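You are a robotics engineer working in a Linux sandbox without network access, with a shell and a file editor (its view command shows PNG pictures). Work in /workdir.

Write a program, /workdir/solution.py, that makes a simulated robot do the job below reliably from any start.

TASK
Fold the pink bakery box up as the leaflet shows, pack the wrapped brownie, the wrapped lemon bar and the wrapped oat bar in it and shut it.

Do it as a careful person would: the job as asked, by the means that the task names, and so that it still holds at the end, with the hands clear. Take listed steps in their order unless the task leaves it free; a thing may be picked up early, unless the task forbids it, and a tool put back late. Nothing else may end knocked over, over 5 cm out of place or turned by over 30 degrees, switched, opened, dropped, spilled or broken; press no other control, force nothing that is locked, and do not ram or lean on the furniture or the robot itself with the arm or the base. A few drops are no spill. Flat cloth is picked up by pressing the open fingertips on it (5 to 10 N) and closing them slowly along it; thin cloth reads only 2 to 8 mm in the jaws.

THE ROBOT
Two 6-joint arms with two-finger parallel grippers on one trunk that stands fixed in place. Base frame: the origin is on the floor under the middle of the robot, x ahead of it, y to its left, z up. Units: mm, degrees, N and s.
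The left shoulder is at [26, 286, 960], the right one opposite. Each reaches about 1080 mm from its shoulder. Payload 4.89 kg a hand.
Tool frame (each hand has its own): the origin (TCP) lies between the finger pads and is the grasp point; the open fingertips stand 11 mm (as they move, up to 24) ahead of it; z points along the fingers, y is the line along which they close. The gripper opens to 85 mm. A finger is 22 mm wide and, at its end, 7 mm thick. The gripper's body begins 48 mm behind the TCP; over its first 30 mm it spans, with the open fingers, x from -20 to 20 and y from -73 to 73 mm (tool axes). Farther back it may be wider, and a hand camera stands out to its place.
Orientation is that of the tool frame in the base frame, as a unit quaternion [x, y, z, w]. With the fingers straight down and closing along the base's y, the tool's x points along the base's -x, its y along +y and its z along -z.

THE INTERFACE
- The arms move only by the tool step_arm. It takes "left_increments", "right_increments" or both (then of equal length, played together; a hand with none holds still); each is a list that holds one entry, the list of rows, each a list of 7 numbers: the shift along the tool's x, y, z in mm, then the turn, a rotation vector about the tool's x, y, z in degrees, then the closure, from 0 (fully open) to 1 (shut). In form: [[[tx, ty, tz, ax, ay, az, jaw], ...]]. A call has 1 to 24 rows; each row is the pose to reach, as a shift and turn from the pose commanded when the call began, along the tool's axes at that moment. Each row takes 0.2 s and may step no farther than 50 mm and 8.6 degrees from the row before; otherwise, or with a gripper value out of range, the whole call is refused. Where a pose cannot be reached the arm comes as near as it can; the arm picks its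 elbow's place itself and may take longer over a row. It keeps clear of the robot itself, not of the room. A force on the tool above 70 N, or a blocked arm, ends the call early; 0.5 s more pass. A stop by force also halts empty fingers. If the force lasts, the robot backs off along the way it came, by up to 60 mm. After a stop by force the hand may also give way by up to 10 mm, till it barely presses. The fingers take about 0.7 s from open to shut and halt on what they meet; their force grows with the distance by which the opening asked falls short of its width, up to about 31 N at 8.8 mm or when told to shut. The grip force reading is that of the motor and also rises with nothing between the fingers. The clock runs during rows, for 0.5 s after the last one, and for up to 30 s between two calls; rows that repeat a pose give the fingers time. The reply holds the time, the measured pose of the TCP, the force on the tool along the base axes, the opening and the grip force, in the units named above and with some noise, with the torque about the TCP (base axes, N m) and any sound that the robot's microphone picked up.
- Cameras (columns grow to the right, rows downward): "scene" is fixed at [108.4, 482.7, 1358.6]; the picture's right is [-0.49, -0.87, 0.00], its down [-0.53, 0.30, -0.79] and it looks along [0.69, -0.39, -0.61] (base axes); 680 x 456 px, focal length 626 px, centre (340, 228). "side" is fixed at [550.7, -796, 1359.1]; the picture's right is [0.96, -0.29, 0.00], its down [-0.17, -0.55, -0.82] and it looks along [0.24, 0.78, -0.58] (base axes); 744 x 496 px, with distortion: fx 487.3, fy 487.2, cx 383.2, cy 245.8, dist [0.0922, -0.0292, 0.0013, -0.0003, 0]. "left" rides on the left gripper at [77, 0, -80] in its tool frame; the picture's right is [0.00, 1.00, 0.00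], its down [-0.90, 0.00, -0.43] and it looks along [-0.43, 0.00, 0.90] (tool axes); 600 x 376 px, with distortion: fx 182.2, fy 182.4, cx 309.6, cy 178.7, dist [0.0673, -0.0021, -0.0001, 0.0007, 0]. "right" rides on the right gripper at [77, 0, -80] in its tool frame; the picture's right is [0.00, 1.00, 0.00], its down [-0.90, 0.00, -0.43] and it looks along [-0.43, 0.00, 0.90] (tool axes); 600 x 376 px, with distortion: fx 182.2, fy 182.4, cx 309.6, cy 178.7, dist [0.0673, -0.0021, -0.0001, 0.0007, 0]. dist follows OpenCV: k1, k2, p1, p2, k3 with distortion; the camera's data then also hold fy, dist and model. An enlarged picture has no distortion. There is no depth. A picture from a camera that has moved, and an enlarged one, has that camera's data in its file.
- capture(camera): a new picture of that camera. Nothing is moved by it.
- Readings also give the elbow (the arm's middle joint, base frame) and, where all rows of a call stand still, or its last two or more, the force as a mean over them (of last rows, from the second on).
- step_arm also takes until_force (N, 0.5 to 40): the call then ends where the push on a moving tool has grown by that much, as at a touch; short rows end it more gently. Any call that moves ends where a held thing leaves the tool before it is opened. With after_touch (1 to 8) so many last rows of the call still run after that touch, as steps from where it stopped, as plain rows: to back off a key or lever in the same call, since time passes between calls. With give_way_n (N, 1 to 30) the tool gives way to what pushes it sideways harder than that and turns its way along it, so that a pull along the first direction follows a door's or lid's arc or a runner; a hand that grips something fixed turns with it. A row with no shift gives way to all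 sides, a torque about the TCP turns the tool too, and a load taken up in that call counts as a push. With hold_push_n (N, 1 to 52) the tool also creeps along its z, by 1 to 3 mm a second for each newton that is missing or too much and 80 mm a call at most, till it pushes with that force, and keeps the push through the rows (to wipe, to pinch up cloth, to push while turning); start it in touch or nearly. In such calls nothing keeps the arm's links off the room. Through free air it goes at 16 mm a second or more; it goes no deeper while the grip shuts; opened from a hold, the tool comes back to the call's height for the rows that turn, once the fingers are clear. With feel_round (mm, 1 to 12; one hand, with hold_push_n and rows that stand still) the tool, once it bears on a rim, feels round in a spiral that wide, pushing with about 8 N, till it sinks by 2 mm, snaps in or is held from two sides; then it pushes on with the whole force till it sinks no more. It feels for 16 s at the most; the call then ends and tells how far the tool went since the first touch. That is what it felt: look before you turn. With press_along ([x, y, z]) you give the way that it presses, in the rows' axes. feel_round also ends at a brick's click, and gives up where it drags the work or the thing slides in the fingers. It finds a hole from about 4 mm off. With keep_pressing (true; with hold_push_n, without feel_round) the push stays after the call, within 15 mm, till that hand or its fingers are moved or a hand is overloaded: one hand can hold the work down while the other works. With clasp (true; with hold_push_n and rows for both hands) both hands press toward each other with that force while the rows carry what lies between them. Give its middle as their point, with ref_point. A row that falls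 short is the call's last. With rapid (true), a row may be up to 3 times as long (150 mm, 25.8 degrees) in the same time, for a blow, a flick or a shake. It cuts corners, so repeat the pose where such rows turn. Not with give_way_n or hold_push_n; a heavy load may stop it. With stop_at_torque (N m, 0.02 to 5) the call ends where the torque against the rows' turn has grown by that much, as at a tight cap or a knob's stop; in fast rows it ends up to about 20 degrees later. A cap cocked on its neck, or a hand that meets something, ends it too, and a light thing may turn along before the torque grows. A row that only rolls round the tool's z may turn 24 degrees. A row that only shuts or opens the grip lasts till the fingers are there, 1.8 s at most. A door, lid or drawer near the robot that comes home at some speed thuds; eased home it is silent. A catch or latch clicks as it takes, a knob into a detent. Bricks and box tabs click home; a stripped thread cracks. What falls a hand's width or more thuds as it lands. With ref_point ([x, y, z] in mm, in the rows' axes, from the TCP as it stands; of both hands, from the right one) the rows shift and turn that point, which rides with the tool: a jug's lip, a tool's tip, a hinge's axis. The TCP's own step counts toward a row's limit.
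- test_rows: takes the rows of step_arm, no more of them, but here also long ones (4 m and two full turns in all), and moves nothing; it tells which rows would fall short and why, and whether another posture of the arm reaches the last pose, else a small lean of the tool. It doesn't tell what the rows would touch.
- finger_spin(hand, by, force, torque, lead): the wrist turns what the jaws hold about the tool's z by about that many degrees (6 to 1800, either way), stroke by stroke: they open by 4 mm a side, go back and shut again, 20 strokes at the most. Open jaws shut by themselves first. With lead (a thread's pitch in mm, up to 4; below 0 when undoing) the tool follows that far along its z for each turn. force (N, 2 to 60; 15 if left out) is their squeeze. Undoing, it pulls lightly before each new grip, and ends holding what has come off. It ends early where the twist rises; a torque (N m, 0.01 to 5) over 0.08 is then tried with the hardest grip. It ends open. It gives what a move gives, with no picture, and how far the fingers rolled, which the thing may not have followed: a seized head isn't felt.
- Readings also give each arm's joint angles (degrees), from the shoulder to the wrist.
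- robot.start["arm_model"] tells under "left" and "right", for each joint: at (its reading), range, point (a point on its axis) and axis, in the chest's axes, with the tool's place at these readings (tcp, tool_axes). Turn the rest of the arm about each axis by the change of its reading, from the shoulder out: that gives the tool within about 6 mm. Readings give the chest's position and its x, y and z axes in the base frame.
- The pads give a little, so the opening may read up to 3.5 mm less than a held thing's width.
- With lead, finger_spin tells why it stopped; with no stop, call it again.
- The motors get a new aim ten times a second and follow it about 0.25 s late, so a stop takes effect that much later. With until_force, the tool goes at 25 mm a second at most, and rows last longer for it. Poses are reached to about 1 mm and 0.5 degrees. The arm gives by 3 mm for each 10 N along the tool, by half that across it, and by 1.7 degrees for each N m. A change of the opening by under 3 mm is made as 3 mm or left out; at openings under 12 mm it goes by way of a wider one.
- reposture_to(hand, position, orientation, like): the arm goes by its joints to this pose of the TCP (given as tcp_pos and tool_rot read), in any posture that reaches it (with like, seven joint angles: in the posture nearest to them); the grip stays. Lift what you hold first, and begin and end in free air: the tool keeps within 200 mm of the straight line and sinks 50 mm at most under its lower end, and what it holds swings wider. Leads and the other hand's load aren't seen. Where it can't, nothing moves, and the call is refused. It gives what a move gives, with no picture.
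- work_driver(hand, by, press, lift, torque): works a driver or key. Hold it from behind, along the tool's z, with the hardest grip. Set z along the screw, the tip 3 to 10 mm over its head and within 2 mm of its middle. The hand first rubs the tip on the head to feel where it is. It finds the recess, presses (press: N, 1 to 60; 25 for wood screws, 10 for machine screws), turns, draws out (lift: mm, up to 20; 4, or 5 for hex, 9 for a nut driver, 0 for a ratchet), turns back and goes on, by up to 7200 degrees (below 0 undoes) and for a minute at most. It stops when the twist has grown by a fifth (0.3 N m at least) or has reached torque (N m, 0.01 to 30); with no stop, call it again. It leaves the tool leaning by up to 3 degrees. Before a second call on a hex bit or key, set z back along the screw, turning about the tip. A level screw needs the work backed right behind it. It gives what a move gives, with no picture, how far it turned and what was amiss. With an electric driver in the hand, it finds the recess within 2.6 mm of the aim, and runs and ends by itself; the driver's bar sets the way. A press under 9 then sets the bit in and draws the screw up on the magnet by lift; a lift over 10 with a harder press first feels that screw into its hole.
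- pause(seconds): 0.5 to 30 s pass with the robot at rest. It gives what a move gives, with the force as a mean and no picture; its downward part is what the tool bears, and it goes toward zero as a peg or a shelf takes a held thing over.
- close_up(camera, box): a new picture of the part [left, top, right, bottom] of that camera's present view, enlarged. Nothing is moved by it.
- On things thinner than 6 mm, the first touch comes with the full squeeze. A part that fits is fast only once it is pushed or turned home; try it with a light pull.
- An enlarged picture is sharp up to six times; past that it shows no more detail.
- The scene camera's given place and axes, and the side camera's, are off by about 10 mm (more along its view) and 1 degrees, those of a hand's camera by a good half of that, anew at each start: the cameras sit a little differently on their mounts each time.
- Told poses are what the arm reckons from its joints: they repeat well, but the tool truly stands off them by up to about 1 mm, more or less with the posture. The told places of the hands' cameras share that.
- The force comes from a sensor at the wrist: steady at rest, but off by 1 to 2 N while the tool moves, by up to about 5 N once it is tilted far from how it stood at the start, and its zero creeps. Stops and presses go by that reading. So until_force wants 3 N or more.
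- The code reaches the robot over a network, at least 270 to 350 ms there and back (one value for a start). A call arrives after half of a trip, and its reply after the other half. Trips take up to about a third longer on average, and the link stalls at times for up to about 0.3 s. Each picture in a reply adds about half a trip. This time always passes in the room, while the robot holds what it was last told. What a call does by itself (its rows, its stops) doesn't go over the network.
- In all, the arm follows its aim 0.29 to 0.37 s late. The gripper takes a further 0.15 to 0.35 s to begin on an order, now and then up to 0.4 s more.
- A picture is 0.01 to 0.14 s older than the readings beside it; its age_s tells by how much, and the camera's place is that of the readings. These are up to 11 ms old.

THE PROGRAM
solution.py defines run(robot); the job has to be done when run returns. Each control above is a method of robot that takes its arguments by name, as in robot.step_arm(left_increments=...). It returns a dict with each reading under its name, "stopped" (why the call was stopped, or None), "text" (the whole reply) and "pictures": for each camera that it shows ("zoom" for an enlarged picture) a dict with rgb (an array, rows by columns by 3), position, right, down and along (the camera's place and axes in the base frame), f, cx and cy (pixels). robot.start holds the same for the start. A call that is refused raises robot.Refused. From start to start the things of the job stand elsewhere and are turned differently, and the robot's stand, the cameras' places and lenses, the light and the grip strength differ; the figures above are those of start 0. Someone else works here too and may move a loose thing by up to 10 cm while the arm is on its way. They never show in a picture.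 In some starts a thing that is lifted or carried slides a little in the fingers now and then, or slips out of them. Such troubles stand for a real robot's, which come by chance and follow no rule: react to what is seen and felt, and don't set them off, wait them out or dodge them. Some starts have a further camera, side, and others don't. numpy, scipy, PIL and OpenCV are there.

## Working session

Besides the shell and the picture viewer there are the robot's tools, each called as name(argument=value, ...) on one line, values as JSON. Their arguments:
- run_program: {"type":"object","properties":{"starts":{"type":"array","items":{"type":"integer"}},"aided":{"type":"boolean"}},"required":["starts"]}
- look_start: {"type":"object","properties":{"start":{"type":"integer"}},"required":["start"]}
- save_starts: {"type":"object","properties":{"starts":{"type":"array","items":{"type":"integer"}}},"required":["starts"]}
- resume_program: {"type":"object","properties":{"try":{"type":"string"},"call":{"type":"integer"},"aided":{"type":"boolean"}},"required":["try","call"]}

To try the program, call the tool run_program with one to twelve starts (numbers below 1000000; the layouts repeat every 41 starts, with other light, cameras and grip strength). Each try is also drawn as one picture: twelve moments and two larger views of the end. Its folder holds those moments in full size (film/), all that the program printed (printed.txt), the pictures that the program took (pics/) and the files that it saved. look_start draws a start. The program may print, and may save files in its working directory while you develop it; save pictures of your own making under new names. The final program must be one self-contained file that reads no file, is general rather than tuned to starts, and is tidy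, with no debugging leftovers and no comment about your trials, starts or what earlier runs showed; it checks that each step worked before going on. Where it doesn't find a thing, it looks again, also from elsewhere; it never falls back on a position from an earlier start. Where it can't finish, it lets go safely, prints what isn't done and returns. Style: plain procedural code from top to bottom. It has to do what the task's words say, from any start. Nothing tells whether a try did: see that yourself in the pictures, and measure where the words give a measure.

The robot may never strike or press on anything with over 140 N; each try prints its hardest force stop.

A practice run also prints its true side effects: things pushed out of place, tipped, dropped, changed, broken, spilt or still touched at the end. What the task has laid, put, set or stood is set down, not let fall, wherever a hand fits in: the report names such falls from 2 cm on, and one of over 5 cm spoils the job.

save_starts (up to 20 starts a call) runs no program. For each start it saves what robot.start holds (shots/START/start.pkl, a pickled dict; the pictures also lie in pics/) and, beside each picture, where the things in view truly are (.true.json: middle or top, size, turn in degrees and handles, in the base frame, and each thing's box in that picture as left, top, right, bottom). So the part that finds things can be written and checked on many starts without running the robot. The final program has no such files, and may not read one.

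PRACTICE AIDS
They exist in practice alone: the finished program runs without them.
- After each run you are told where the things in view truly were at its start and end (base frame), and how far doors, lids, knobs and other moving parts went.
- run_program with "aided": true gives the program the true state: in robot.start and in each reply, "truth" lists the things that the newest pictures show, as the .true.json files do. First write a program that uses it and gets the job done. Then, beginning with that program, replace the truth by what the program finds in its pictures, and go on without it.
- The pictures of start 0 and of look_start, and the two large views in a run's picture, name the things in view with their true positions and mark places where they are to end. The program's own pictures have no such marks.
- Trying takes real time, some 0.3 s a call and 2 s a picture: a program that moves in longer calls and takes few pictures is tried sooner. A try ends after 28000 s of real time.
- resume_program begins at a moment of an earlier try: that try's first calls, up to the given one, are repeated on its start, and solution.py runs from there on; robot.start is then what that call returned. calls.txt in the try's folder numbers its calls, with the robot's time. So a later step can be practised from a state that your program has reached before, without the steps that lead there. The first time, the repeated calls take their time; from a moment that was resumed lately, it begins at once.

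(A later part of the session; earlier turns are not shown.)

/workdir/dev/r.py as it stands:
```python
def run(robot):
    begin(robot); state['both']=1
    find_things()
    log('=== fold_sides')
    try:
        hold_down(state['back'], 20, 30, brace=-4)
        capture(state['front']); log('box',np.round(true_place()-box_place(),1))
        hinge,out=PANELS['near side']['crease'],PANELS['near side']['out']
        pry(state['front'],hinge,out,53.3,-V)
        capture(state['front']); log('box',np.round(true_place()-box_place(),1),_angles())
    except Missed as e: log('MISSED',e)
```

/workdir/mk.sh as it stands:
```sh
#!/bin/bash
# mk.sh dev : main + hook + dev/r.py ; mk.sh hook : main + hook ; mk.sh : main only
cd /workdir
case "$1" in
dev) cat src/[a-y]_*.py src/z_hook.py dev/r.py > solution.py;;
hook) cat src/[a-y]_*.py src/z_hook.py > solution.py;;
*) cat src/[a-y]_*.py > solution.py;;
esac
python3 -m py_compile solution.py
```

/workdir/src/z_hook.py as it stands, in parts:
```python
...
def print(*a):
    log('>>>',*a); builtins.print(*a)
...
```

run_program(starts=[233,234,235,236,237,238,239,240])

```text
start 233: the program ran to its end; ended at 1192 s after 463 calls; force stops 0; side effects: bar brownie broken; picture: runs/052_start233/film.png
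truly, at the start (base frame, mm): pink bakery box middle [744.0, -142.0, 741.0], turned 31.0 degrees; wrapped brownie middle [602.0, -349.0, 749.0], turned 178.0 degrees; pink bakery box inside top [743.0, -141.0, 743.0], turned 31.0 degrees; wrapped lemon bar middle [823.0, -428.0, 749.0], turned -105.0 degrees; wrapped oat bar middle [763.0, 311.0, 749.0], turned 72.0 degrees; pink bakery box lid flap middle [574.0, 135.0, 741.0], turned to 0.0 degrees (shut 90.0, open 0.0); pink bakery box lid middle [628.0, 46.0, 741.0], turned to -0.0 degrees (shut 90.0, open 0.0); pink bakery box left lid wing middle [535.0, -7.0, 741.0], turned to 0.0 degrees (shut 90.0, open 0.0); pink bakery box right lid wing middle [718.0, 106.0, 741.0], turned to 0.0 degrees (shut 90.0, open 0.0); pink bakery box left front ear middle [702.0, -300.0, 741.0], turned to -0.0 degrees (shut 90.0, open 0.0); pink bakery box back wall middle [685.0, -46.0, 741.0], turned to -0.0 degrees (shut 90.0, open 0.0); pink bakery box left side middle [643.0, -204.0, 741.0], turned to 0.0 degrees (shut 90.0, open 0.0); pink bakery box left back ear middle [585.0, -108.0, 741.0], turned to 0.0 degrees (shut 90.0, open 0.0); pink bakery box right back ear middle [786.0, 15.0, 741.0], turned to 0.0 degrees (shut 90.0, open 0.0); pink bakery box wall top middle [819.0, -264.0, 741.0], turned to -0.0 degrees (shut 90.0, open 0.0); pink bakery box front wall middle [803.0, -239.0, 741.0], turned to -0.0 degrees (shut 90.0, open 0.0)
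truly, at the end (base frame, mm): pink bakery box middle [707.0, -117.0, 741.0], turned 2.0 degrees; wrapped brownie middle [655.0, -119.0, 752.0], turned -87.0 degrees; pink bakery box inside top [707.0, -115.0, 743.0], turned 2.0 degrees; wrapped lemon bar middle [766.0, -113.0, 752.0], turned -88.0 degrees; wrapped oat bar middle [710.0, -119.0, 752.0], turned -88.0 degrees; pink bakery box lid middle [707.0, -110.0, 792.0], turned to 94.3 degrees (shut 90.0, open 0.0); pink bakery box back wall middle [703.0, -29.0, 768.0], turned to 87.8 degrees (shut 90.0, open 0.0); pink bakery box right back ear middle [766.0, -31.0, 768.0], turned to 89.5 degrees (shut 90.0, open 0.0); pink bakery box right lid wing middle [792.0, -109.0, 771.0], turned to 94.9 degrees (shut 90.0, open 0.0); pink bakery box right side middle [799.0, -113.0, 768.0], turned to 89.7 degrees (shut 90.0, open 0.0); pink bakery box wall top middle [711.0, -200.0, 794.0], turned to 93.6 degrees (shut 90.0, open 0.0); pink bakery box left back ear middle [641.0, -36.0, 768.0], turned to 89.5 degrees (shut 90.0, open 0.0); pink bakery box left lid wing middle [622.0, -116.0, 771.0], turned to 96.1 degrees (shut 90.0, open 0.0); pink bakery box left side middle [616.0, -121.0, 768.0], turned to 89.8 degrees (shut 90.0, open 0.0); pink bakery box lid flap middle [710.0, -192.0, 767.0], turned to 85.5 degrees (shut 90.0, open 0.0); pink bakery box inner wall middle [710.0, -196.0, 768.0], turned to 85.6 degrees (shut 90.0, open 0.0)
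truly, parts that move: pink bakery box lid flap turns from 90 (shut) to 0 (open) degrees: 0 at the start, 0 to 104.1 on the way, 85.5 at the end; pink bakery box lid turns from 90 (shut) to 0 (open) degrees: -0 at the start, -1 to 94.3 on the way, 94.3 at the end; pink bakery box left lid wing turns from 90 (shut) to 0 (open) degrees: 0 at the start, 0 to 161.3 on the way, 96.1 at the end; pink bakery box right lid wing turns from 90 (shut) to 0 (open) degrees: 0 at the start, 0 to 159.4 on the way, 94.9 at the end; pink bakery box left front ear turns from 90 (shut) to 0 (open) degrees: -0 at the start, -27.9 to 146.3 on the way, 89.6 at the end; pink bakery box back wall turns from 90 (shut) to 0 (open) degrees: -0 at the start, -1 to 90.5 on the way, 87.8 at the end; pink bakery box left side turns from 90 (shut) to 0 (open) degrees: 0 at the start, 0 to 146.7 on the way, 89.8 at the end; pink bakery box left back ear turns from 90 (shut) to 0 (open) degrees: 0 at the start, -27.9 to 146.4 on the way, 89.5 at the end
The box is folded, packed and shut.

start 234: the program ran to its end; ended at 1035 s after 370 calls; force stops 0; side effects: none; picture: runs/052_start234/film.png
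truly, at the start (base frame, mm): pink bakery box middle [780.0, -229.0, 741.0], turned 6.0 degrees; wrapped brownie middle [645.0, -497.0, 749.0], turned 71.0 degrees; pink bakery box inside top [780.0, -227.0, 743.0], turned 6.0 degrees; wrapped lemon bar middle [992.0, -483.0, 749.0], turned 166.0 degrees; wrapped oat bar middle [822.0, 231.0, 749.0], turned 74.0 degrees; pink bakery box left lid wing middle [650.0, -16.0, 741.0], turned to 0.0 degrees (shut 90.0, open 0.0); pink bakery box left back ear middle [651.0, -129.0, 741.0], turned to 0.0 degrees (shut 90.0, open 0.0); pink bakery box lid middle [758.0, -9.0, 741.0], turned to 0.0 degrees (shut 90.0, open 0.0); pink bakery box lid flap middle [748.0, 94.0, 741.0], turned to 0.0 degrees (shut 90.0, open 0.0); pink bakery box back wall middle [769.0, -116.0, 741.0], turned to -0.0 degrees (shut 90.0, open 0.0); pink bakery box left side middle [662.0, -241.0, 741.0], turned to 0.0 degrees (shut 90.0, open 0.0); pink bakery box right lid wing middle [865.0, 5.0, 741.0], turned to 0.0 degrees (shut 90.0, open 0.0); pink bakery box left front ear middle [673.0, -353.0, 741.0], turned to -0.0 degrees (shut 90.0, open 0.0); pink bakery box right back ear middle [886.0, -105.0, 741.0], turned to 0.0 degrees (shut 90.0, open 0.0)
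truly, at the end (base frame, mm): pink bakery box middle [709.0, -114.0, 741.0], turned -1.0 degrees; wrapped brownie middle [655.0, -114.0, 752.0], turned 90.0 degrees; pink bakery box inside top [709.0, -112.0, 743.0], turned -1.0 degrees; wrapped lemon bar middle [768.0, -113.0, 752.0], turned -92.0 degrees; wrapped oat bar middle [711.0, -110.0, 752.0], turned -91.0 degrees; pink bakery box lid middle [709.0, -107.0, 792.0], turned to 94.3 degrees (shut 90.0, open 0.0); pink bakery box back wall middle [710.0, -26.0, 768.0], turned to 87.8 degrees (shut 90.0, open 0.0); pink bakery box right back ear middle [772.0, -31.0, 768.0], turned to 89.5 degrees (shut 90.0, open 0.0); pink bakery box left back ear middle [648.0, -30.0, 768.0], turned to 89.5 degrees (shut 90.0, open 0.0); pink bakery box right lid wing middle [794.0, -110.0, 771.0], turned to 94.4 degrees (shut 90.0, open 0.0); pink bakery box right side middle [801.0, -115.0, 768.0], turned to 89.6 degrees (shut 90.0, open 0.0); pink bakery box left lid wing middle [624.0, -108.0, 771.0], turned to 95.1 degrees (shut 90.0, open 0.0); pink bakery box left side middle [617.0, -113.0, 768.0], turned to 89.6 degrees (shut 90.0, open 0.0); pink bakery box wall top middle [708.0, -197.0, 795.0], turned to 90.2 degrees (shut 90.0, open 0.0); pink bakery box lid flap middle [708.0, -189.0, 767.0], turned to 85.5 degrees (shut 90.0, open 0.0); pink bakery box inner wall middle [708.0, -193.0, 768.0], turned to 89.0 degrees (shut 90.0, open 0.0)
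truly, parts that move: pink bakery box left lid wing turns from 90 (shut) to 0 (open) degrees: 0 at the start, 0 to 160.8 on the way, 95.1 at the end; pink bakery box left back ear turns from 90 (shut) to 0 (open) degrees: 0 at the start, -27.9 to 144.6 on the way, 89.5 at the end; pink bakery box lid turns from 90 (shut) to 0 (open) degrees: 0 at the start, -0.9 to 94.3 on the way, 94.3 at the end; pink bakery box lid flap turns from 90 (shut) to 0 (open) degrees: 0 at the start, 0 to 101.6 on the way, 85.5 at the end; pink bakery box back wall turns from 90 (shut) to 0 (open) degrees: -0 at the start, -0.7 to 90.5 on the way, 87.8 at the end; pink bakery box left side turns from 90 (shut) to 0 (open) degrees: 0 at the start, 0 to 146.8 on the way, 89.6 at the end; pink bakery box right lid wing turns from 90 (shut) to 0 (open) degrees: 0 at the start, 0 to 159.5 on the way, 94.4 at the end; pink bakery box left front ear turns from 90 (shut) to 0 (open) degrees: -0 at the start, -27.9 to 146.2 on the way, 89.6 at the end
The box is folded, packed and shut.

start 235: the program ran to its end; ended at 995 s after 382 calls; force stops 0; side effects: none; picture: runs/052_start235/film.png
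truly, at the start (base frame, mm): pink bakery box middle [806.0, -30.0, 741.0], turned 33.0 degrees; wrapped brownie middle [727.0, -286.0, 749.0], turned 179.0 degrees; pink bakery box inside top [806.0, -29.0, 743.0], turned 33.0 degrees; wrapped lemon bar middle [950.0, -308.0, 749.0], turned -9.0 degrees; wrapped oat bar middle [794.0, 332.0, 749.0], turned 117.0 degrees; pink bakery box lid flap middle [629.0, 242.0, 741.0], turned to 0.0 degrees (shut 90.0, open 0.0); pink bakery box left lid wing middle [594.0, 100.0, 741.0], turned to 0.0 degrees (shut 90.0, open 0.0); pink bakery box lid middle [686.0, 155.0, 741.0], turned to -0.0 degrees (shut 90.0, open 0.0); pink bakery box right lid wing middle [774.0, 217.0, 741.0], turned to 0.0 degrees (shut 90.0, open 0.0); pink bakery box left back ear middle [646.0, 0.0, 741.0], turned to 0.0 degrees (shut 90.0, open 0.0); pink bakery box back wall middle [745.0, 65.0, 741.0], turned to -0.0 degrees (shut 90.0, open 0.0); pink bakery box left front ear middle [769.0, -189.0, 741.0], turned to -0.0 degrees (shut 90.0, open 0.0); pink bakery box left side middle [707.0, -95.0, 741.0], turned to 0.0 degrees (shut 90.0, open 0.0); pink bakery box right back ear middle [844.0, 129.0, 741.0], turned to 0.0 degrees (shut 90.0, open 0.0); pink bakery box front wall middle [868.0, -125.0, 741.0], turned to -0.0 degrees (shut 90.0, open 0.0); pink bakery box wall top middle [885.0, -150.0, 741.0], turned to -0.0 degrees (shut 90.0, open 0.0)
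truly, at the end (base frame, mm): pink bakery box middle [723.0, -103.0, 741.0], turned 3.0 degrees; wrapped brownie middle [669.0, -103.0, 752.0], turned -87.0 degrees; pink bakery box inside top [723.0, -101.0, 743.0], turned 3.0 degrees; wrapped lemon bar middle [782.0, -97.0, 752.0], turned 91.0 degrees; wrapped oat bar middle [726.0, -101.0, 752.0], turned 92.0 degrees; pink bakery box lid middle [722.0, -96.0, 792.0], turned to 94.0 degrees (shut 90.0, open 0.0); pink bakery box wall top middle [727.0, -186.0, 794.0], turned to 93.8 degrees (shut 90.0, open 0.0); pink bakery box right lid wing middle [808.0, -94.0, 771.0], turned to 94.9 degrees (shut 90.0, open 0.0); pink bakery box right side middle [814.0, -98.0, 768.0], turned to 89.8 degrees (shut 90.0, open 0.0); pink bakery box lid flap middle [727.0, -178.0, 767.0], turned to 85.7 degrees (shut 90.0, open 0.0); pink bakery box inner wall middle [727.0, -182.0, 768.0], turned to 85.4 degrees (shut 90.0, open 0.0); pink bakery box back wall middle [718.0, -15.0, 768.0], turned to 87.7 degrees (shut 90.0, open 0.0); pink bakery box right back ear middle [781.0, -16.0, 768.0], turned to 89.5 degrees (shut 90.0, open 0.0); pink bakery box front wall middle [727.0, -189.0, 768.0], turned to 89.5 degrees (shut 90.0, open 0.0); pink bakery box right front ear middle [789.0, -183.0, 768.0], turned to 89.6 degrees (shut 90.0, open 0.0); pink bakery box left lid wing middle [638.0, -103.0, 771.0], turned to 95.2 degrees (shut 90.0, open 0.0)
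truly, parts that move: pink bakery box lid flap turns from 90 (shut) to 0 (open) degrees: 0 at the start, 0 to 102 on the way, 85.7 at the end; pink bakery box left lid wing turns from 90 (shut) to 0 (open) degrees: 0 at the start, 0 to 160.2 on the way, 95.2 at the end; pink bakery box lid turns from 90 (shut) to 0 (open) degrees: -0 at the start, -0.8 to 94 on the way, 94 at the end; pink bakery box right lid wing turns from 90 (shut) to 0 (open) degrees: 0 at the start, 0 to 159.8 on the way, 94.9 at the end; pink bakery box left back ear turns from 90 (shut) to 0 (open) degrees: 0 at the start, -27.9 to 145.3 on the way, 89.5 at the end; pink bakery box back wall turns from 90 (shut) to 0 (open) degrees: -0 at the start, -0.7 to 90.5 on the way, 87.7 at the end; pink bakery box left front ear turns from 90 (shut) to 0 (open) degrees: -0 at the start, -27.9 to 146.6 on the way, 89.6 at the end; pink bakery box left side turns from 90 (shut) to 0 (open) degrees: 0 at the start, 0 to 146.8 on the way, 89.8 at the end
The box is folded, packed and shut.

start 236: the program ran to its end; ended at 1047 s after 374 calls; force stops 0; side effects: none; picture: runs/052_start236/film.png
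truly, at the start (base frame, mm): pink bakery box middle [714.0, 223.0, 741.0], turned -136.0 degrees; wrapped brownie middle [762.0, -187.0, 749.0], turned 15.0 degrees; pink bakery box inside top [716.0, 222.0, 743.0], turned -136.0 degrees; wrapped lemon bar middle [866.0, -200.0, 749.0], turned 79.0 degrees; wrapped oat bar middle [672.0, 522.0, 749.0], turned 140.0 degrees; pink bakery box wall top middle [614.0, 325.0, 741.0], turned to -0.0 degrees (shut 90.0, open 0.0); pink bakery box inner wall middle [594.0, 346.0, 741.0], turned to -0.0 degrees (shut 90.0, open 0.0); pink bakery box front wall middle [635.0, 304.0, 741.0], turned to -0.0 degrees (shut 90.0, open 0.0); pink bakery box left front ear middle [720.0, 386.0, 741.0], turned to -0.0 degrees (shut 90.0, open 0.0); pink bakery box right front ear middle [551.0, 221.0, 741.0], turned to -0.0 degrees (shut 90.0, open 0.0); pink bakery box left side middle [799.0, 306.0, 741.0], turned to 0.0 degrees (shut 90.0, open 0.0); pink bakery box right side middle [630.0, 140.0, 741.0], turned to 0.0 degrees (shut 90.0, open 0.0); pink bakery box back wall middle [794.0, 142.0, 741.0], turned to -0.0 degrees (shut 90.0, open 0.0); pink bakery box left back ear middle [878.0, 225.0, 741.0], turned to 0.0 degrees (shut 90.0, open 0.0); pink bakery box right back ear middle [709.0, 60.0, 741.0], turned to 0.0 degrees (shut 90.0, open 0.0); pink bakery box right lid wing middle [795.0, -13.0, 741.0], turned to 0.0 degrees (shut 90.0, open 0.0)
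truly, at the end (base frame, mm): pink bakery box middle [709.0, 118.0, 741.0], turned -177.0 degrees; wrapped brownie middle [710.0, 118.0, 752.0], turned 93.0 degrees; pink bakery box inside top [709.0, 116.0, 743.0], turned -177.0 degrees; wrapped lemon bar middle [767.0, 121.0, 752.0], turned 93.0 degrees; wrapped oat bar middle [654.0, 115.0, 752.0], turned 92.0 degrees; pink bakery box lid middle [710.0, 111.0, 792.0], turned to 93.7 degrees (shut 90.0, open 0.0); pink bakery box back wall middle [714.0, 30.0, 768.0], turned to 87.7 degrees (shut 90.0, open 0.0); pink bakery box left back ear middle [776.0, 38.0, 768.0], turned to 89.5 degrees (shut 90.0, open 0.0); pink bakery box left lid wing middle [795.0, 118.0, 772.0], turned to 95.0 degrees (shut 90.0, open 0.0); pink bakery box wall top middle [705.0, 201.0, 794.0], turned to 93.5 degrees (shut 90.0, open 0.0); pink bakery box left side middle [801.0, 122.0, 768.0], turned to 89.7 degrees (shut 90.0, open 0.0); pink bakery box right lid wing middle [624.0, 109.0, 772.0], turned to 93.6 degrees (shut 90.0, open 0.0); pink bakery box right side middle [618.0, 113.0, 768.0], turned to 89.8 degrees (shut 90.0, open 0.0); pink bakery box lid flap middle [706.0, 193.0, 768.0], turned to 86.1 degrees (shut 90.0, open 0.0); pink bakery box inner wall middle [705.0, 197.0, 768.0], turned to 85.7 degrees (shut 90.0, open 0.0); pink bakery box front wall middle [705.0, 204.0, 768.0], turned to 89.5 degrees (shut 90.0, open 0.0)
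truly, parts that move: pink bakery box wall top turns from 90 (shut) to 0 (open) degrees: -0 at the start, -0 to 96.6 on the way, 93.5 at the end; pink bakery box inner wall turns from 90 (shut) to 0 (open) degrees: -0 at the start, -0 to 109.7 on the way, 85.7 at the end; pink bakery box front wall turns from 90 (shut) to 0 (open) degrees: -0 at the start, -0.1 to 90.8 on the way, 89.5 at the end; pink bakery box left front ear turns from 90 (shut) to 0 (open) degrees: -0 at the start, -20.9 to 143.2 on the way, 89.6 at the end; pink bakery box right front ear turns from 90 (shut) to 0 (open) degrees: -0 at the start, -31.5 to 144.4 on the way, 89.6 at the end; pink bakery box left side turns from 90 (shut) to 0 (open) degrees: 0 at the start, 0 to 143.7 on the way, 89.7 at the end; pink bakery box right side turns from 90 (shut) to 0 (open) degrees: 0 at the start, 0 to 147.6 on the way, 89.8 at the end; pink bakery box back wall turns from 90 (shut) to 0 (open) degrees: -0 at the start, -1 to 90.5 on the way, 87.7 at the end
The box is folded, packed and shut.

start 237: the program ran to its end; ended at 1003 s after 354 calls; force stops 0; side effects: none; picture: runs/052_start237/film.png
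truly, at the start (base frame, mm): pink bakery box middle [757.0, -50.0, 741.0], turned -174.0 degrees; wrapped brownie middle [728.0, -479.0, 749.0], turned 52.0 degrees; pink bakery box inside top [757.0, -52.0, 743.0], turned -174.0 degrees; wrapped lemon bar middle [945.0, -496.0, 749.0], turned 41.0 degrees; wrapped oat bar middle [995.0, 212.0, 749.0], turned -73.0 degrees; pink bakery box right front ear middle [628.0, 49.0, 741.0], turned to -0.0 degrees (shut 90.0, open 0.0); pink bakery box inner wall middle [739.0, 121.0, 741.0], turned to -0.0 degrees (shut 90.0, open 0.0); pink bakery box wall top middle [742.0, 92.0, 741.0], turned to -0.0 degrees (shut 90.0, open 0.0); pink bakery box front wall middle [745.0, 62.0, 741.0], turned to -0.0 degrees (shut 90.0, open 0.0); pink bakery box right side middle [640.0, -63.0, 741.0], turned to 0.0 degrees (shut 90.0, open 0.0); pink bakery box right lid wing middle [674.0, -285.0, 741.0], turned to 0.0 degrees (shut 90.0, open 0.0); pink bakery box left front ear middle [863.0, 74.0, 741.0], turned to -0.0 degrees (shut 90.0, open 0.0); pink bakery box lid flap middle [791.0, -373.0, 741.0], turned to 0.0 degrees (shut 90.0, open 0.0); pink bakery box right back ear middle [652.0, -175.0, 741.0], turned to 0.0 degrees (shut 90.0, open 0.0); pink bakery box left side middle [875.0, -38.0, 741.0], turned to 0.0 degrees (shut 90.0, open 0.0); pink bakery box lid middle [780.0, -270.0, 741.0], turned to 0.0 degrees (shut 90.0, open 0.0)
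truly, at the end (base frame, mm): pink bakery box middle [699.0, 105.0, 741.0], turned -179.0 degrees; wrapped brownie middle [757.0, 106.0, 752.0], turned 91.0 degrees; pink bakery box inside top [699.0, 104.0, 743.0], turned -179.0 degrees; wrapped lemon bar middle [700.0, 105.0, 752.0], turned 91.0 degrees; wrapped oat bar middle [644.0, 102.0, 752.0], turned -89.0 degrees; pink bakery box lid middle [699.0, 98.0, 791.0], turned to 94.6 degrees (shut 90.0, open 0.0); pink bakery box back wall middle [701.0, 18.0, 768.0], turned to 87.8 degrees (shut 90.0, open 0.0); pink bakery box left back ear middle [763.0, 23.0, 768.0], turned to 89.5 degrees (shut 90.0, open 0.0); pink bakery box left lid wing middle [785.0, 102.0, 770.0], turned to 94.7 degrees (shut 90.0, open 0.0); pink bakery box wall top middle [698.0, 189.0, 794.0], turned to 93.5 degrees (shut 90.0, open 0.0); pink bakery box left side middle [791.0, 107.0, 768.0], turned to 89.7 degrees (shut 90.0, open 0.0); pink bakery box right back ear middle [638.0, 21.0, 768.0], turned to 89.5 degrees (shut 90.0, open 0.0); pink bakery box right lid wing middle [614.0, 99.0, 770.0], turned to 94.2 degrees (shut 90.0, open 0.0); pink bakery box right side middle [608.0, 104.0, 768.0], turned to 89.7 degrees (shut 90.0, open 0.0); pink bakery box lid flap middle [698.0, 180.0, 766.0], turned to 85.2 degrees (shut 90.0, open 0.0); pink bakery box inner wall middle [698.0, 185.0, 768.0], turned to 85.7 degrees (shut 90.0, open 0.0)
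truly, parts that move: pink bakery box right front ear turns from 90 (shut) to 0 (open) degrees: -0 at the start, -27.9 to 145.4 on the way, 89.6 at the end; pink bakery box inner wall turns from 90 (shut) to 0 (open) degrees: -0 at the start, -0.5 to 109.6 on the way, 85.7 at the end; pink bakery box wall top turns from 90 (shut) to 0 (open) degrees: -0 at the start, -0 to 97.6 on the way, 93.5 at the end; pink bakery box front wall turns from 90 (shut) to 0 (open) degrees: -0 at the start, -0 to 90.8 on the way, 89.5 at the end; pink bakery box right side turns from 90 (shut) to 0 (open) degrees: 0 at the start, 0 to 146.7 on the way, 89.7 at the end; pink bakery box right lid wing turns from 90 (shut) to 0 (open) degrees: 0 at the start, 0 to 159.2 on the way, 94.2 at the end; pink bakery box left front ear turns from 90 (shut) to 0 (open) degrees: -0 at the start, -24.7 to 144.5 on the way, 89.6 at the end; pink bakery box lid flap turns from 90 (shut) to 0 (open) degrees: 0 at the start, 0 to 101.9 on the way, 85.2 at the end
The box is folded, packed and shut.

start 238: the program ran to its end; ended at 1014 s after 386 calls; force stops 0; side effects: none; picture: runs/052_start238/film.png
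truly, at the start (base frame, mm): pink bakery box middle [750.0, -138.0, 741.0], turned 18.0 degrees; wrapped brownie middle [653.0, -414.0, 749.0], turned 100.0 degrees; pink bakery box inside top [750.0, -136.0, 743.0], turned 18.0 degrees; wrapped lemon bar middle [885.0, -456.0, 749.0], turned -52.0 degrees; wrapped oat bar middle [841.0, 312.0, 749.0], turned -83.0 degrees; pink bakery box left lid wing middle [578.0, 42.0, 741.0], turned to 0.0 degrees (shut 90.0, open 0.0); pink bakery box lid flap middle [650.0, 171.0, 741.0], turned to 0.0 degrees (shut 90.0, open 0.0); pink bakery box lid middle [682.0, 72.0, 741.0], turned to 0.0 degrees (shut 90.0, open 0.0); pink bakery box left back ear middle [603.0, -67.0, 741.0], turned to 0.0 degrees (shut 90.0, open 0.0); pink bakery box left front ear middle [673.0, -282.0, 741.0], turned to -0.0 degrees (shut 90.0, open 0.0); pink bakery box back wall middle [715.0, -30.0, 741.0], turned to -0.0 degrees (shut 90.0, open 0.0); pink bakery box right lid wing middle [783.0, 109.0, 741.0], turned to 0.0 degrees (shut 90.0, open 0.0); pink bakery box left side middle [638.0, -175.0, 741.0], turned to 0.0 degrees (shut 90.0, open 0.0); pink bakery box right back ear middle [828.0, 5.0, 741.0], turned to 0.0 degrees (shut 90.0, open 0.0); pink bakery box wall top middle [794.0, -274.0, 741.0], turned to -0.0 degrees (shut 90.0, open 0.0); pink bakery box front wall middle [785.0, -246.0, 741.0], turned to -0.0 degrees (shut 90.0, open 0.0)
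truly, at the end (base frame, mm): pink bakery box middle [708.0, -112.0, 741.0], turned 0.0 degrees; wrapped brownie middle [653.0, -112.0, 752.0], turned -89.0 degrees; pink bakery box inside top [708.0, -110.0, 743.0], turned 0.0 degrees; wrapped lemon bar middle [766.0, -109.0, 752.0], turned 91.0 degrees; wrapped oat bar middle [710.0, -114.0, 752.0], turned -89.0 degrees; pink bakery box lid middle [708.0, -105.0, 792.0], turned to 94.3 degrees (shut 90.0, open 0.0); pink bakery box back wall middle [707.0, -24.0, 768.0], turned to 87.8 degrees (shut 90.0, open 0.0); pink bakery box right back ear middle [770.0, -28.0, 768.0], turned to 89.5 degrees (shut 90.0, open 0.0); pink bakery box right lid wing middle [793.0, -107.0, 771.0], turned to 93.8 degrees (shut 90.0, open 0.0); pink bakery box wall top middle [709.0, -195.0, 794.0], turned to 92.3 degrees (shut 90.0, open 0.0); pink bakery box right side middle [800.0, -111.0, 768.0], turned to 89.6 degrees (shut 90.0, open 0.0); pink bakery box left back ear middle [645.0, -29.0, 768.0], turned to 89.5 degrees (shut 90.0, open 0.0); pink bakery box left lid wing middle [622.0, -108.0, 771.0], turned to 94.4 degrees (shut 90.0, open 0.0); pink bakery box left side middle [616.0, -112.0, 768.0], turned to 89.6 degrees (shut 90.0, open 0.0); pink bakery box lid flap middle [708.0, -187.0, 767.0], turned to 85.4 degrees (shut 90.0, open 0.0); pink bakery box inner wall middle [709.0, -191.0, 768.0], turned to 87.0 degrees (shut 90.0, open 0.0)
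truly, parts that move: pink bakery box left lid wing turns from 90 (shut) to 0 (open) degrees: 0 at the start, 0 to 159.7 on the way, 94.4 at the end; pink bakery box lid flap turns from 90 (shut) to 0 (open) degrees: 0 at the start, 0 to 101.1 on the way, 85.4 at the end; pink bakery box lid turns from 90 (shut) to 0 (open) degrees: 0 at the start, -0.9 to 94.3 on the way, 94.3 at the end; pink bakery box left back ear turns from 90 (shut) to 0 (open) degrees: 0 at the start, -27.9 to 145.3 on the way, 89.5 at the end; pink bakery box left front ear turns from 90 (shut) to 0 (open) degrees: -0 at the start, -27.9 to 144.7 on the way, 89.6 at the end; pink bakery box back wall turns from 90 (shut) to 0 (open) degrees: -0 at the start, -1.3 to 90.5 on the way, 87.8 at the end; pink bakery box right lid wing turns from 90 (shut) to 0 (open) degrees: 0 at the start, 0 to 158.7 on the way, 93.8 at the end; pink bakery box left side turns from 90 (shut) to 0 (open) degrees: 0 at the start, 0 to 146.6 on the way, 89.6 at the end
The box is folded, packed and shut.

start 239: the program ran to its end; ended at 1095 s after 420 calls; force stops 0; side effects: none; picture: runs/052_start239/film.png
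truly, at the start (base frame, mm): pink bakery box middle [815.0, -41.0, 741.0], turned 14.0 degrees; wrapped brownie middle [625.0, -385.0, 749.0], turned -75.0 degrees; pink bakery box inside top [814.0, -39.0, 743.0], turned 14.0 degrees; wrapped lemon bar middle [813.0, -309.0, 749.0], turned 9.0 degrees; wrapped oat bar middle [826.0, 381.0, 749.0], turned -177.0 degrees; pink bakery box left lid wing middle [657.0, 152.0, 741.0], turned to 0.0 degrees (shut 90.0, open 0.0); pink bakery box lid flap middle [738.0, 275.0, 741.0], turned to 0.0 degrees (shut 90.0, open 0.0); pink bakery box lid middle [762.0, 174.0, 741.0], turned to 0.0 degrees (shut 90.0, open 0.0); pink bakery box left back ear middle [673.0, 41.0, 741.0], turned to 0.0 degrees (shut 90.0, open 0.0); pink bakery box back wall middle [788.0, 69.0, 741.0], turned to -0.0 degrees (shut 90.0, open 0.0); pink bakery box right lid wing middle [866.0, 203.0, 741.0], turned to 0.0 degrees (shut 90.0, open 0.0); pink bakery box left side middle [700.0, -69.0, 741.0], turned to 0.0 degrees (shut 90.0, open 0.0); pink bakery box right back ear middle [903.0, 96.0, 741.0], turned to 0.0 degrees (shut 90.0, open 0.0); pink bakery box left front ear middle [727.0, -178.0, 741.0], turned to -0.0 degrees (shut 90.0, open 0.0); pink bakery box inner wall middle [855.0, -208.0, 741.0], turned to -0.0 degrees (shut 90.0, open 0.0); pink bakery box wall top middle [848.0, -180.0, 741.0], turned to -0.0 degrees (shut 90.0, open 0.0)
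truly, at the end (base frame, mm): pink bakery box middle [707.0, -107.0, 741.0], turned -1.0 degrees; wrapped brownie middle [766.0, -108.0, 752.0], turned 89.0 degrees; pink bakery box inside top [707.0, -106.0, 743.0], turned -1.0 degrees; wrapped lemon bar middle [653.0, -105.0, 752.0], turned 89.0 degrees; wrapped oat bar middle [709.0, -108.0, 752.0], turned 89.0 degrees; pink bakery box lid middle [707.0, -100.0, 792.0], turned to 94.1 degrees (shut 90.0, open 0.0); pink bakery box back wall middle [709.0, -20.0, 768.0], turned to 87.7 degrees (shut 90.0, open 0.0); pink bakery box right back ear middle [771.0, -25.0, 768.0], turned to 89.5 degrees (shut 90.0, open 0.0); pink bakery box right lid wing middle [792.0, -104.0, 771.0], turned to 95.3 degrees (shut 90.0, open 0.0); pink bakery box wall top middle [706.0, -191.0, 794.0], turned to 92.5 degrees (shut 90.0, open 0.0); pink bakery box right side middle [799.0, -109.0, 768.0], turned to 89.6 degrees (shut 90.0, open 0.0); pink bakery box left back ear middle [646.0, -23.0, 768.0], turned to 89.5 degrees (shut 90.0, open 0.0); pink bakery box left lid wing middle [622.0, -102.0, 771.0], turned to 95.5 degrees (shut 90.0, open 0.0); pink bakery box left side middle [616.0, -106.0, 768.0], turned to 89.6 degrees (shut 90.0, open 0.0); pink bakery box lid flap middle [706.0, -183.0, 767.0], turned to 85.7 degrees (shut 90.0, open 0.0); pink bakery box inner wall middle [706.0, -187.0, 768.0], turned to 86.7 degrees (shut 90.0, open 0.0)
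truly, parts that move: pink bakery box left lid wing turns from 90 (shut) to 0 (open) degrees: 0 at the start, 0 to 160.3 on the way, 95.5 at the end; pink bakery box lid flap turns from 90 (shut) to 0 (open) degrees: 0 at the start, 0 to 103 on the way, 85.7 at the end; pink bakery box lid turns from 90 (shut) to 0 (open) degrees: 0 at the start, -1 to 94.1 on the way, 94.1 at the end; pink bakery box left back ear turns from 90 (shut) to 0 (open) degrees: 0 at the start, -28.9 to 144.7 on the way, 89.5 at the end; pink bakery box back wall turns from 90 (shut) to 0 (open) degrees: -0 at the start, -1.6 to 90.5 on the way, 87.7 at the end; pink bakery box right lid wing turns from 90 (shut) to 0 (open) degrees: 0 at the start, 0 to 160.1 on the way, 95.3 at the end; pink bakery box left side turns from 90 (shut) to 0 (open) degrees: 0 at the start, 0 to 147.1 on the way, 89.6 at the end; pink bakery box right back ear turns from 90 (shut) to 0 (open) degrees: 0 at the start, -14.7 to 145.2 on the way, 89.5 at the end
a bar slipped out of the fingers.
The box is folded, packed and shut.

start 240: the program ran to its end; ended at 1050 s after 383 calls; force stops 0; side effects: none; picture: runs/052_start240/film.png
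truly, at the start (base frame, mm): pink bakery box middle [796.0, -126.0, 741.0], turned 52.0 degrees; wrapped brownie middle [672.0, -328.0, 749.0], turned 165.0 degrees; pink bakery box inside top [794.0, -125.0, 743.0], turned 52.0 degrees; wrapped lemon bar middle [824.0, -406.0, 749.0], turned 100.0 degrees; wrapped oat bar middle [883.0, 229.0, 749.0], turned 130.0 degrees; pink bakery box lid flap middle [539.0, 72.0, 741.0], turned to -0.0 degrees (shut 90.0, open 0.0); pink bakery box lid middle [621.0, 9.0, 741.0], turned to -0.0 degrees (shut 90.0, open 0.0); pink bakery box right lid wing middle [684.0, 96.0, 741.0], turned to 0.0 degrees (shut 90.0, open 0.0); pink bakery box left lid wing middle [552.0, -74.0, 741.0], turned to 0.0 degrees (shut 90.0, open 0.0); pink bakery box back wall middle [706.0, -57.0, 741.0], turned to -0.0 degrees (shut 90.0, open 0.0); pink bakery box right back ear middle [779.0, 36.0, 741.0], turned to 0.0 degrees (shut 90.0, open 0.0); pink bakery box left back ear middle [635.0, -151.0, 741.0], turned to 0.0 degrees (shut 90.0, open 0.0); pink bakery box left side middle [723.0, -220.0, 741.0], turned to 0.0 degrees (shut 90.0, open 0.0); pink bakery box right side middle [868.0, -33.0, 741.0], turned to -0.0 degrees (shut 90.0, open 0.0); pink bakery box left front ear middle [813.0, -289.0, 741.0], turned to -0.0 degrees (shut 90.0, open 0.0)
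truly, at the end (base frame, mm): pink bakery box middle [704.0, -108.0, 741.0], turned -1.0 degrees; wrapped brownie middle [651.0, -110.0, 752.0], turned -89.0 degrees; pink bakery box inside top [704.0, -106.0, 743.0], turned -1.0 degrees; wrapped lemon bar middle [764.0, -108.0, 752.0], turned -90.0 degrees; wrapped oat bar middle [708.0, -110.0, 752.0], turned 90.0 degrees; pink bakery box lid middle [705.0, -101.0, 791.0], turned to 94.5 degrees (shut 90.0, open 0.0); pink bakery box back wall middle [706.0, -20.0, 768.0], turned to 87.8 degrees (shut 90.0, open 0.0); pink bakery box right back ear middle [768.0, -26.0, 768.0], turned to 89.5 degrees (shut 90.0, open 0.0); pink bakery box right lid wing middle [790.0, -105.0, 770.0], turned to 92.8 degrees (shut 90.0, open 0.0); pink bakery box wall top middle [703.0, -191.0, 794.0], turned to 93.4 degrees (shut 90.0, open 0.0); pink bakery box right side middle [796.0, -109.0, 768.0], turned to 89.7 degrees (shut 90.0, open 0.0); pink bakery box left back ear middle [643.0, -24.0, 768.0], turned to 89.5 degrees (shut 90.0, open 0.0); pink bakery box left lid wing middle [619.0, -102.0, 770.0], turned to 94.7 degrees (shut 90.0, open 0.0); pink bakery box left side middle [613.0, -107.0, 768.0], turned to 89.7 degrees (shut 90.0, open 0.0); pink bakery box lid flap middle [703.0, -183.0, 766.0], turned to 85.2 degrees (shut 90.0, open 0.0); pink bakery box inner wall middle [703.0, -188.0, 768.0], turned to 85.9 degrees (shut 90.0, open 0.0)
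truly, parts that move: pink bakery box lid flap turns from 90 (shut) to 0 (open) degrees: -0 at the start, -0 to 100.6 on the way, 85.2 at the end; pink bakery box lid turns from 90 (shut) to 0 (open) degrees: -0 at the start, -1 to 94.6 on the way, 94.5 at the end; pink bakery box right lid wing turns from 90 (shut) to 0 (open) degrees: 0 at the start, 0 to 156.8 on the way, 92.8 at the end; pink bakery box left lid wing turns from 90 (shut) to 0 (open) degrees: 0 at the start, 0 to 160.3 on the way, 94.7 at the end; pink bakery box back wall turns from 90 (shut) to 0 (open) degrees: -0 at the start, -0.8 to 90.5 on the way, 87.8 at the end; pink bakery box right back ear turns from 90 (shut) to 0 (open) degrees: 0 at the start, -19 to 145.5 on the way, 89.5 at the end; pink bakery box left back ear turns from 90 (shut) to 0 (open) degrees: 0 at the start, -28.3 to 144.7 on the way, 89.5 at the end; pink bakery box left side turns from 90 (shut) to 0 (open) degrees: 0 at the start, 0 to 146.9 on the way, 89.7 at the end
The box is folded, packed and shut.
```

```bash
cd /workdir; python3 - <<'EOF'
L=[l.split() for l in open('runs/052_start233/calls.txt')]
s=''
for l in L:
    k={'step_arm':'s','capture':'C','pause':'p'}.get(l[3],'?')
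    s+=k if k!='C' else f' C{l[0]}@{float(l[1]):.0f} '
print(s)
EOF
./mk.sh hook
```

```text
s C2@3  C3@4 s C5@9 s C7@13 s C9@17 s C11@23 s C13@27 s C15@31 ss C18@47 s C20@50 sssssppppssppppsssppppssppppsssppppssppppssppppsspppps C75@140 ss C78@144 sssss C84@162 s C86@165 ssssspppps C97@185 ss C100@190 ssssssssss C111@218 ssssssssssssssspssssssssssssssssssspssss C152@343 sssssssspssssspsssssssssssspssssspssssss C193@484 sssssssssssssssssssssssssssssssssssss C231@600 sssssssssssssssssssssssspssss C261@688 ssssssssssssssspsssssssssssspssss C295@798 ssssssssssssssssspssss C318@865 ss C321@872 s C323@875 ssssspssppsspppsssppppssppppssppppsspppps C365@944 sss C369@958 ssss C374@970 ss C377@976 s C379@980 sssssppsspppps C394@1005 sss C398@1016 ssss C403@1028 sssss C409@1051 ss C412@1056 sssssppppssppps C428@1083 sssss C434@1102 ssss C439@1115 sssssssssssssssssspssss C463@1192 
```

run_program(starts=[233], aided=true)

```text
start 233: the program ran to its end; ended at 1062 s after 387 calls; force stops 0; side effects: none; picture: runs/053_start233/film.png
truly, at the start (base frame, mm): pink bakery box middle [744.0, -142.0, 741.0], turned 31.0 degrees; wrapped brownie middle [602.0, -349.0, 749.0], turned 178.0 degrees; pink bakery box inside top [743.0, -141.0, 743.0], turned 31.0 degrees; wrapped lemon bar middle [823.0, -428.0, 749.0], turned -105.0 degrees; wrapped oat bar middle [763.0, 311.0, 749.0], turned 72.0 degrees; pink bakery box lid flap middle [574.0, 135.0, 741.0], turned to 0.0 degrees (shut 90.0, open 0.0); pink bakery box lid middle [628.0, 46.0, 741.0], turned to -0.0 degrees (shut 90.0, open 0.0); pink bakery box left lid wing middle [535.0, -7.0, 741.0], turned to 0.0 degrees (shut 90.0, open 0.0); pink bakery box right lid wing middle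 [718.0, 106.0, 741.0], turned to 0.0 degrees (shut 90.0, open 0.0); pink bakery box left front ear middle [702.0, -300.0, 741.0], turned to -0.0 degrees (shut 90.0, open 0.0); pink bakery box back wall middle [685.0, -46.0, 741.0], turned to -0.0 degrees (shut 90.0, open 0.0); pink bakery box left side middle [643.0, -204.0, 741.0], turned to 0.0 degrees (shut 90.0, open 0.0); pink bakery box left back ear middle [585.0, -108.0, 741.0], turned to 0.0 degrees (shut 90.0, open 0.0); pink bakery box right back ear middle [786.0, 15.0, 741.0], turned to 0.0 degrees (shut 90.0, open 0.0); pink bakery box wall top middle [819.0, -264.0, 741.0], turned to -0.0 degrees (shut 90.0, open 0.0); pink bakery box front wall middle [803.0, -239.0, 741.0], turned to -0.0 degrees (shut 90.0, open 0.0)
truly, at the end (base frame, mm): pink bakery box middle [705.0, -117.0, 741.0], turned 2.0 degrees; wrapped brownie middle [653.0, -121.0, 752.0], turned -88.0 degrees; pink bakery box inside top [705.0, -115.0, 743.0], turned 2.0 degrees; wrapped lemon bar middle [765.0, -113.0, 752.0], turned -89.0 degrees; wrapped oat bar middle [709.0, -124.0, 752.0], turned -88.0 degrees; pink bakery box lid middle [705.0, -109.0, 792.0], turned to 93.8 degrees (shut 90.0, open 0.0); pink bakery box back wall middle [702.0, -29.0, 768.0], turned to 87.7 degrees (shut 90.0, open 0.0); pink bakery box right back ear middle [765.0, -31.0, 768.0], turned to 89.5 degrees (shut 90.0, open 0.0); pink bakery box right lid wing middle [790.0, -110.0, 772.0], turned to 95.0 degrees (shut 90.0, open 0.0); pink bakery box wall top middle [708.0, -200.0, 794.0], turned to 93.6 degrees (shut 90.0, open 0.0); pink bakery box right side middle [797.0, -113.0, 768.0], turned to 89.7 degrees (shut 90.0, open 0.0); pink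 bakery box left back ear middle [640.0, -35.0, 768.0], turned to 89.5 degrees (shut 90.0, open 0.0); pink bakery box left lid wing middle [620.0, -115.0, 772.0], turned to 96.1 degrees (shut 90.0, open 0.0); pink bakery box left side middle [614.0, -120.0, 768.0], turned to 90.0 degrees (shut 90.0, open 0.0); pink bakery box lid flap middle [708.0, -192.0, 768.0], turned to 86.0 degrees (shut 90.0, open 0.0); pink bakery box inner wall middle [708.0, -196.0, 768.0], turned to 85.6 degrees (shut 90.0, open 0.0)
truly, parts that move: pink bakery box lid flap turns from 90 (shut) to 0 (open) degrees: 0 at the start, 0 to 103.7 on the way, 86 at the end; pink bakery box lid turns from 90 (shut) to 0 (open) degrees: -0 at the start, -1 to 93.8 on the way, 93.8 at the end; pink bakery box left lid wing turns from 90 (shut) to 0 (open) degrees: 0 at the start, 0 to 161.5 on the way, 96.1 at the end; pink bakery box right lid wing turns from 90 (shut) to 0 (open) degrees: 0 at the start, 0 to 159.7 on the way, 95 at the end; pink bakery box left front ear turns from 90 (shut) to 0 (open) degrees: -0 at the start, -27.9 to 145.3 on the way, 89.6 at the end; pink bakery box back wall turns from 90 (shut) to 0 (open) degrees: -0 at the start, -0.8 to 90.5 on the way, 87.7 at the end; pink bakery box left side turns from 90 (shut) to 0 (open) degrees: 0 at the start, 0 to 146.8 on the way, 90 at the end; pink bakery box left back ear turns from 90 (shut) to 0 (open) degrees: 0 at the start, -27.9 to 147 on the way, 89.5 at the end
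The box is folded, packed and shut.
```

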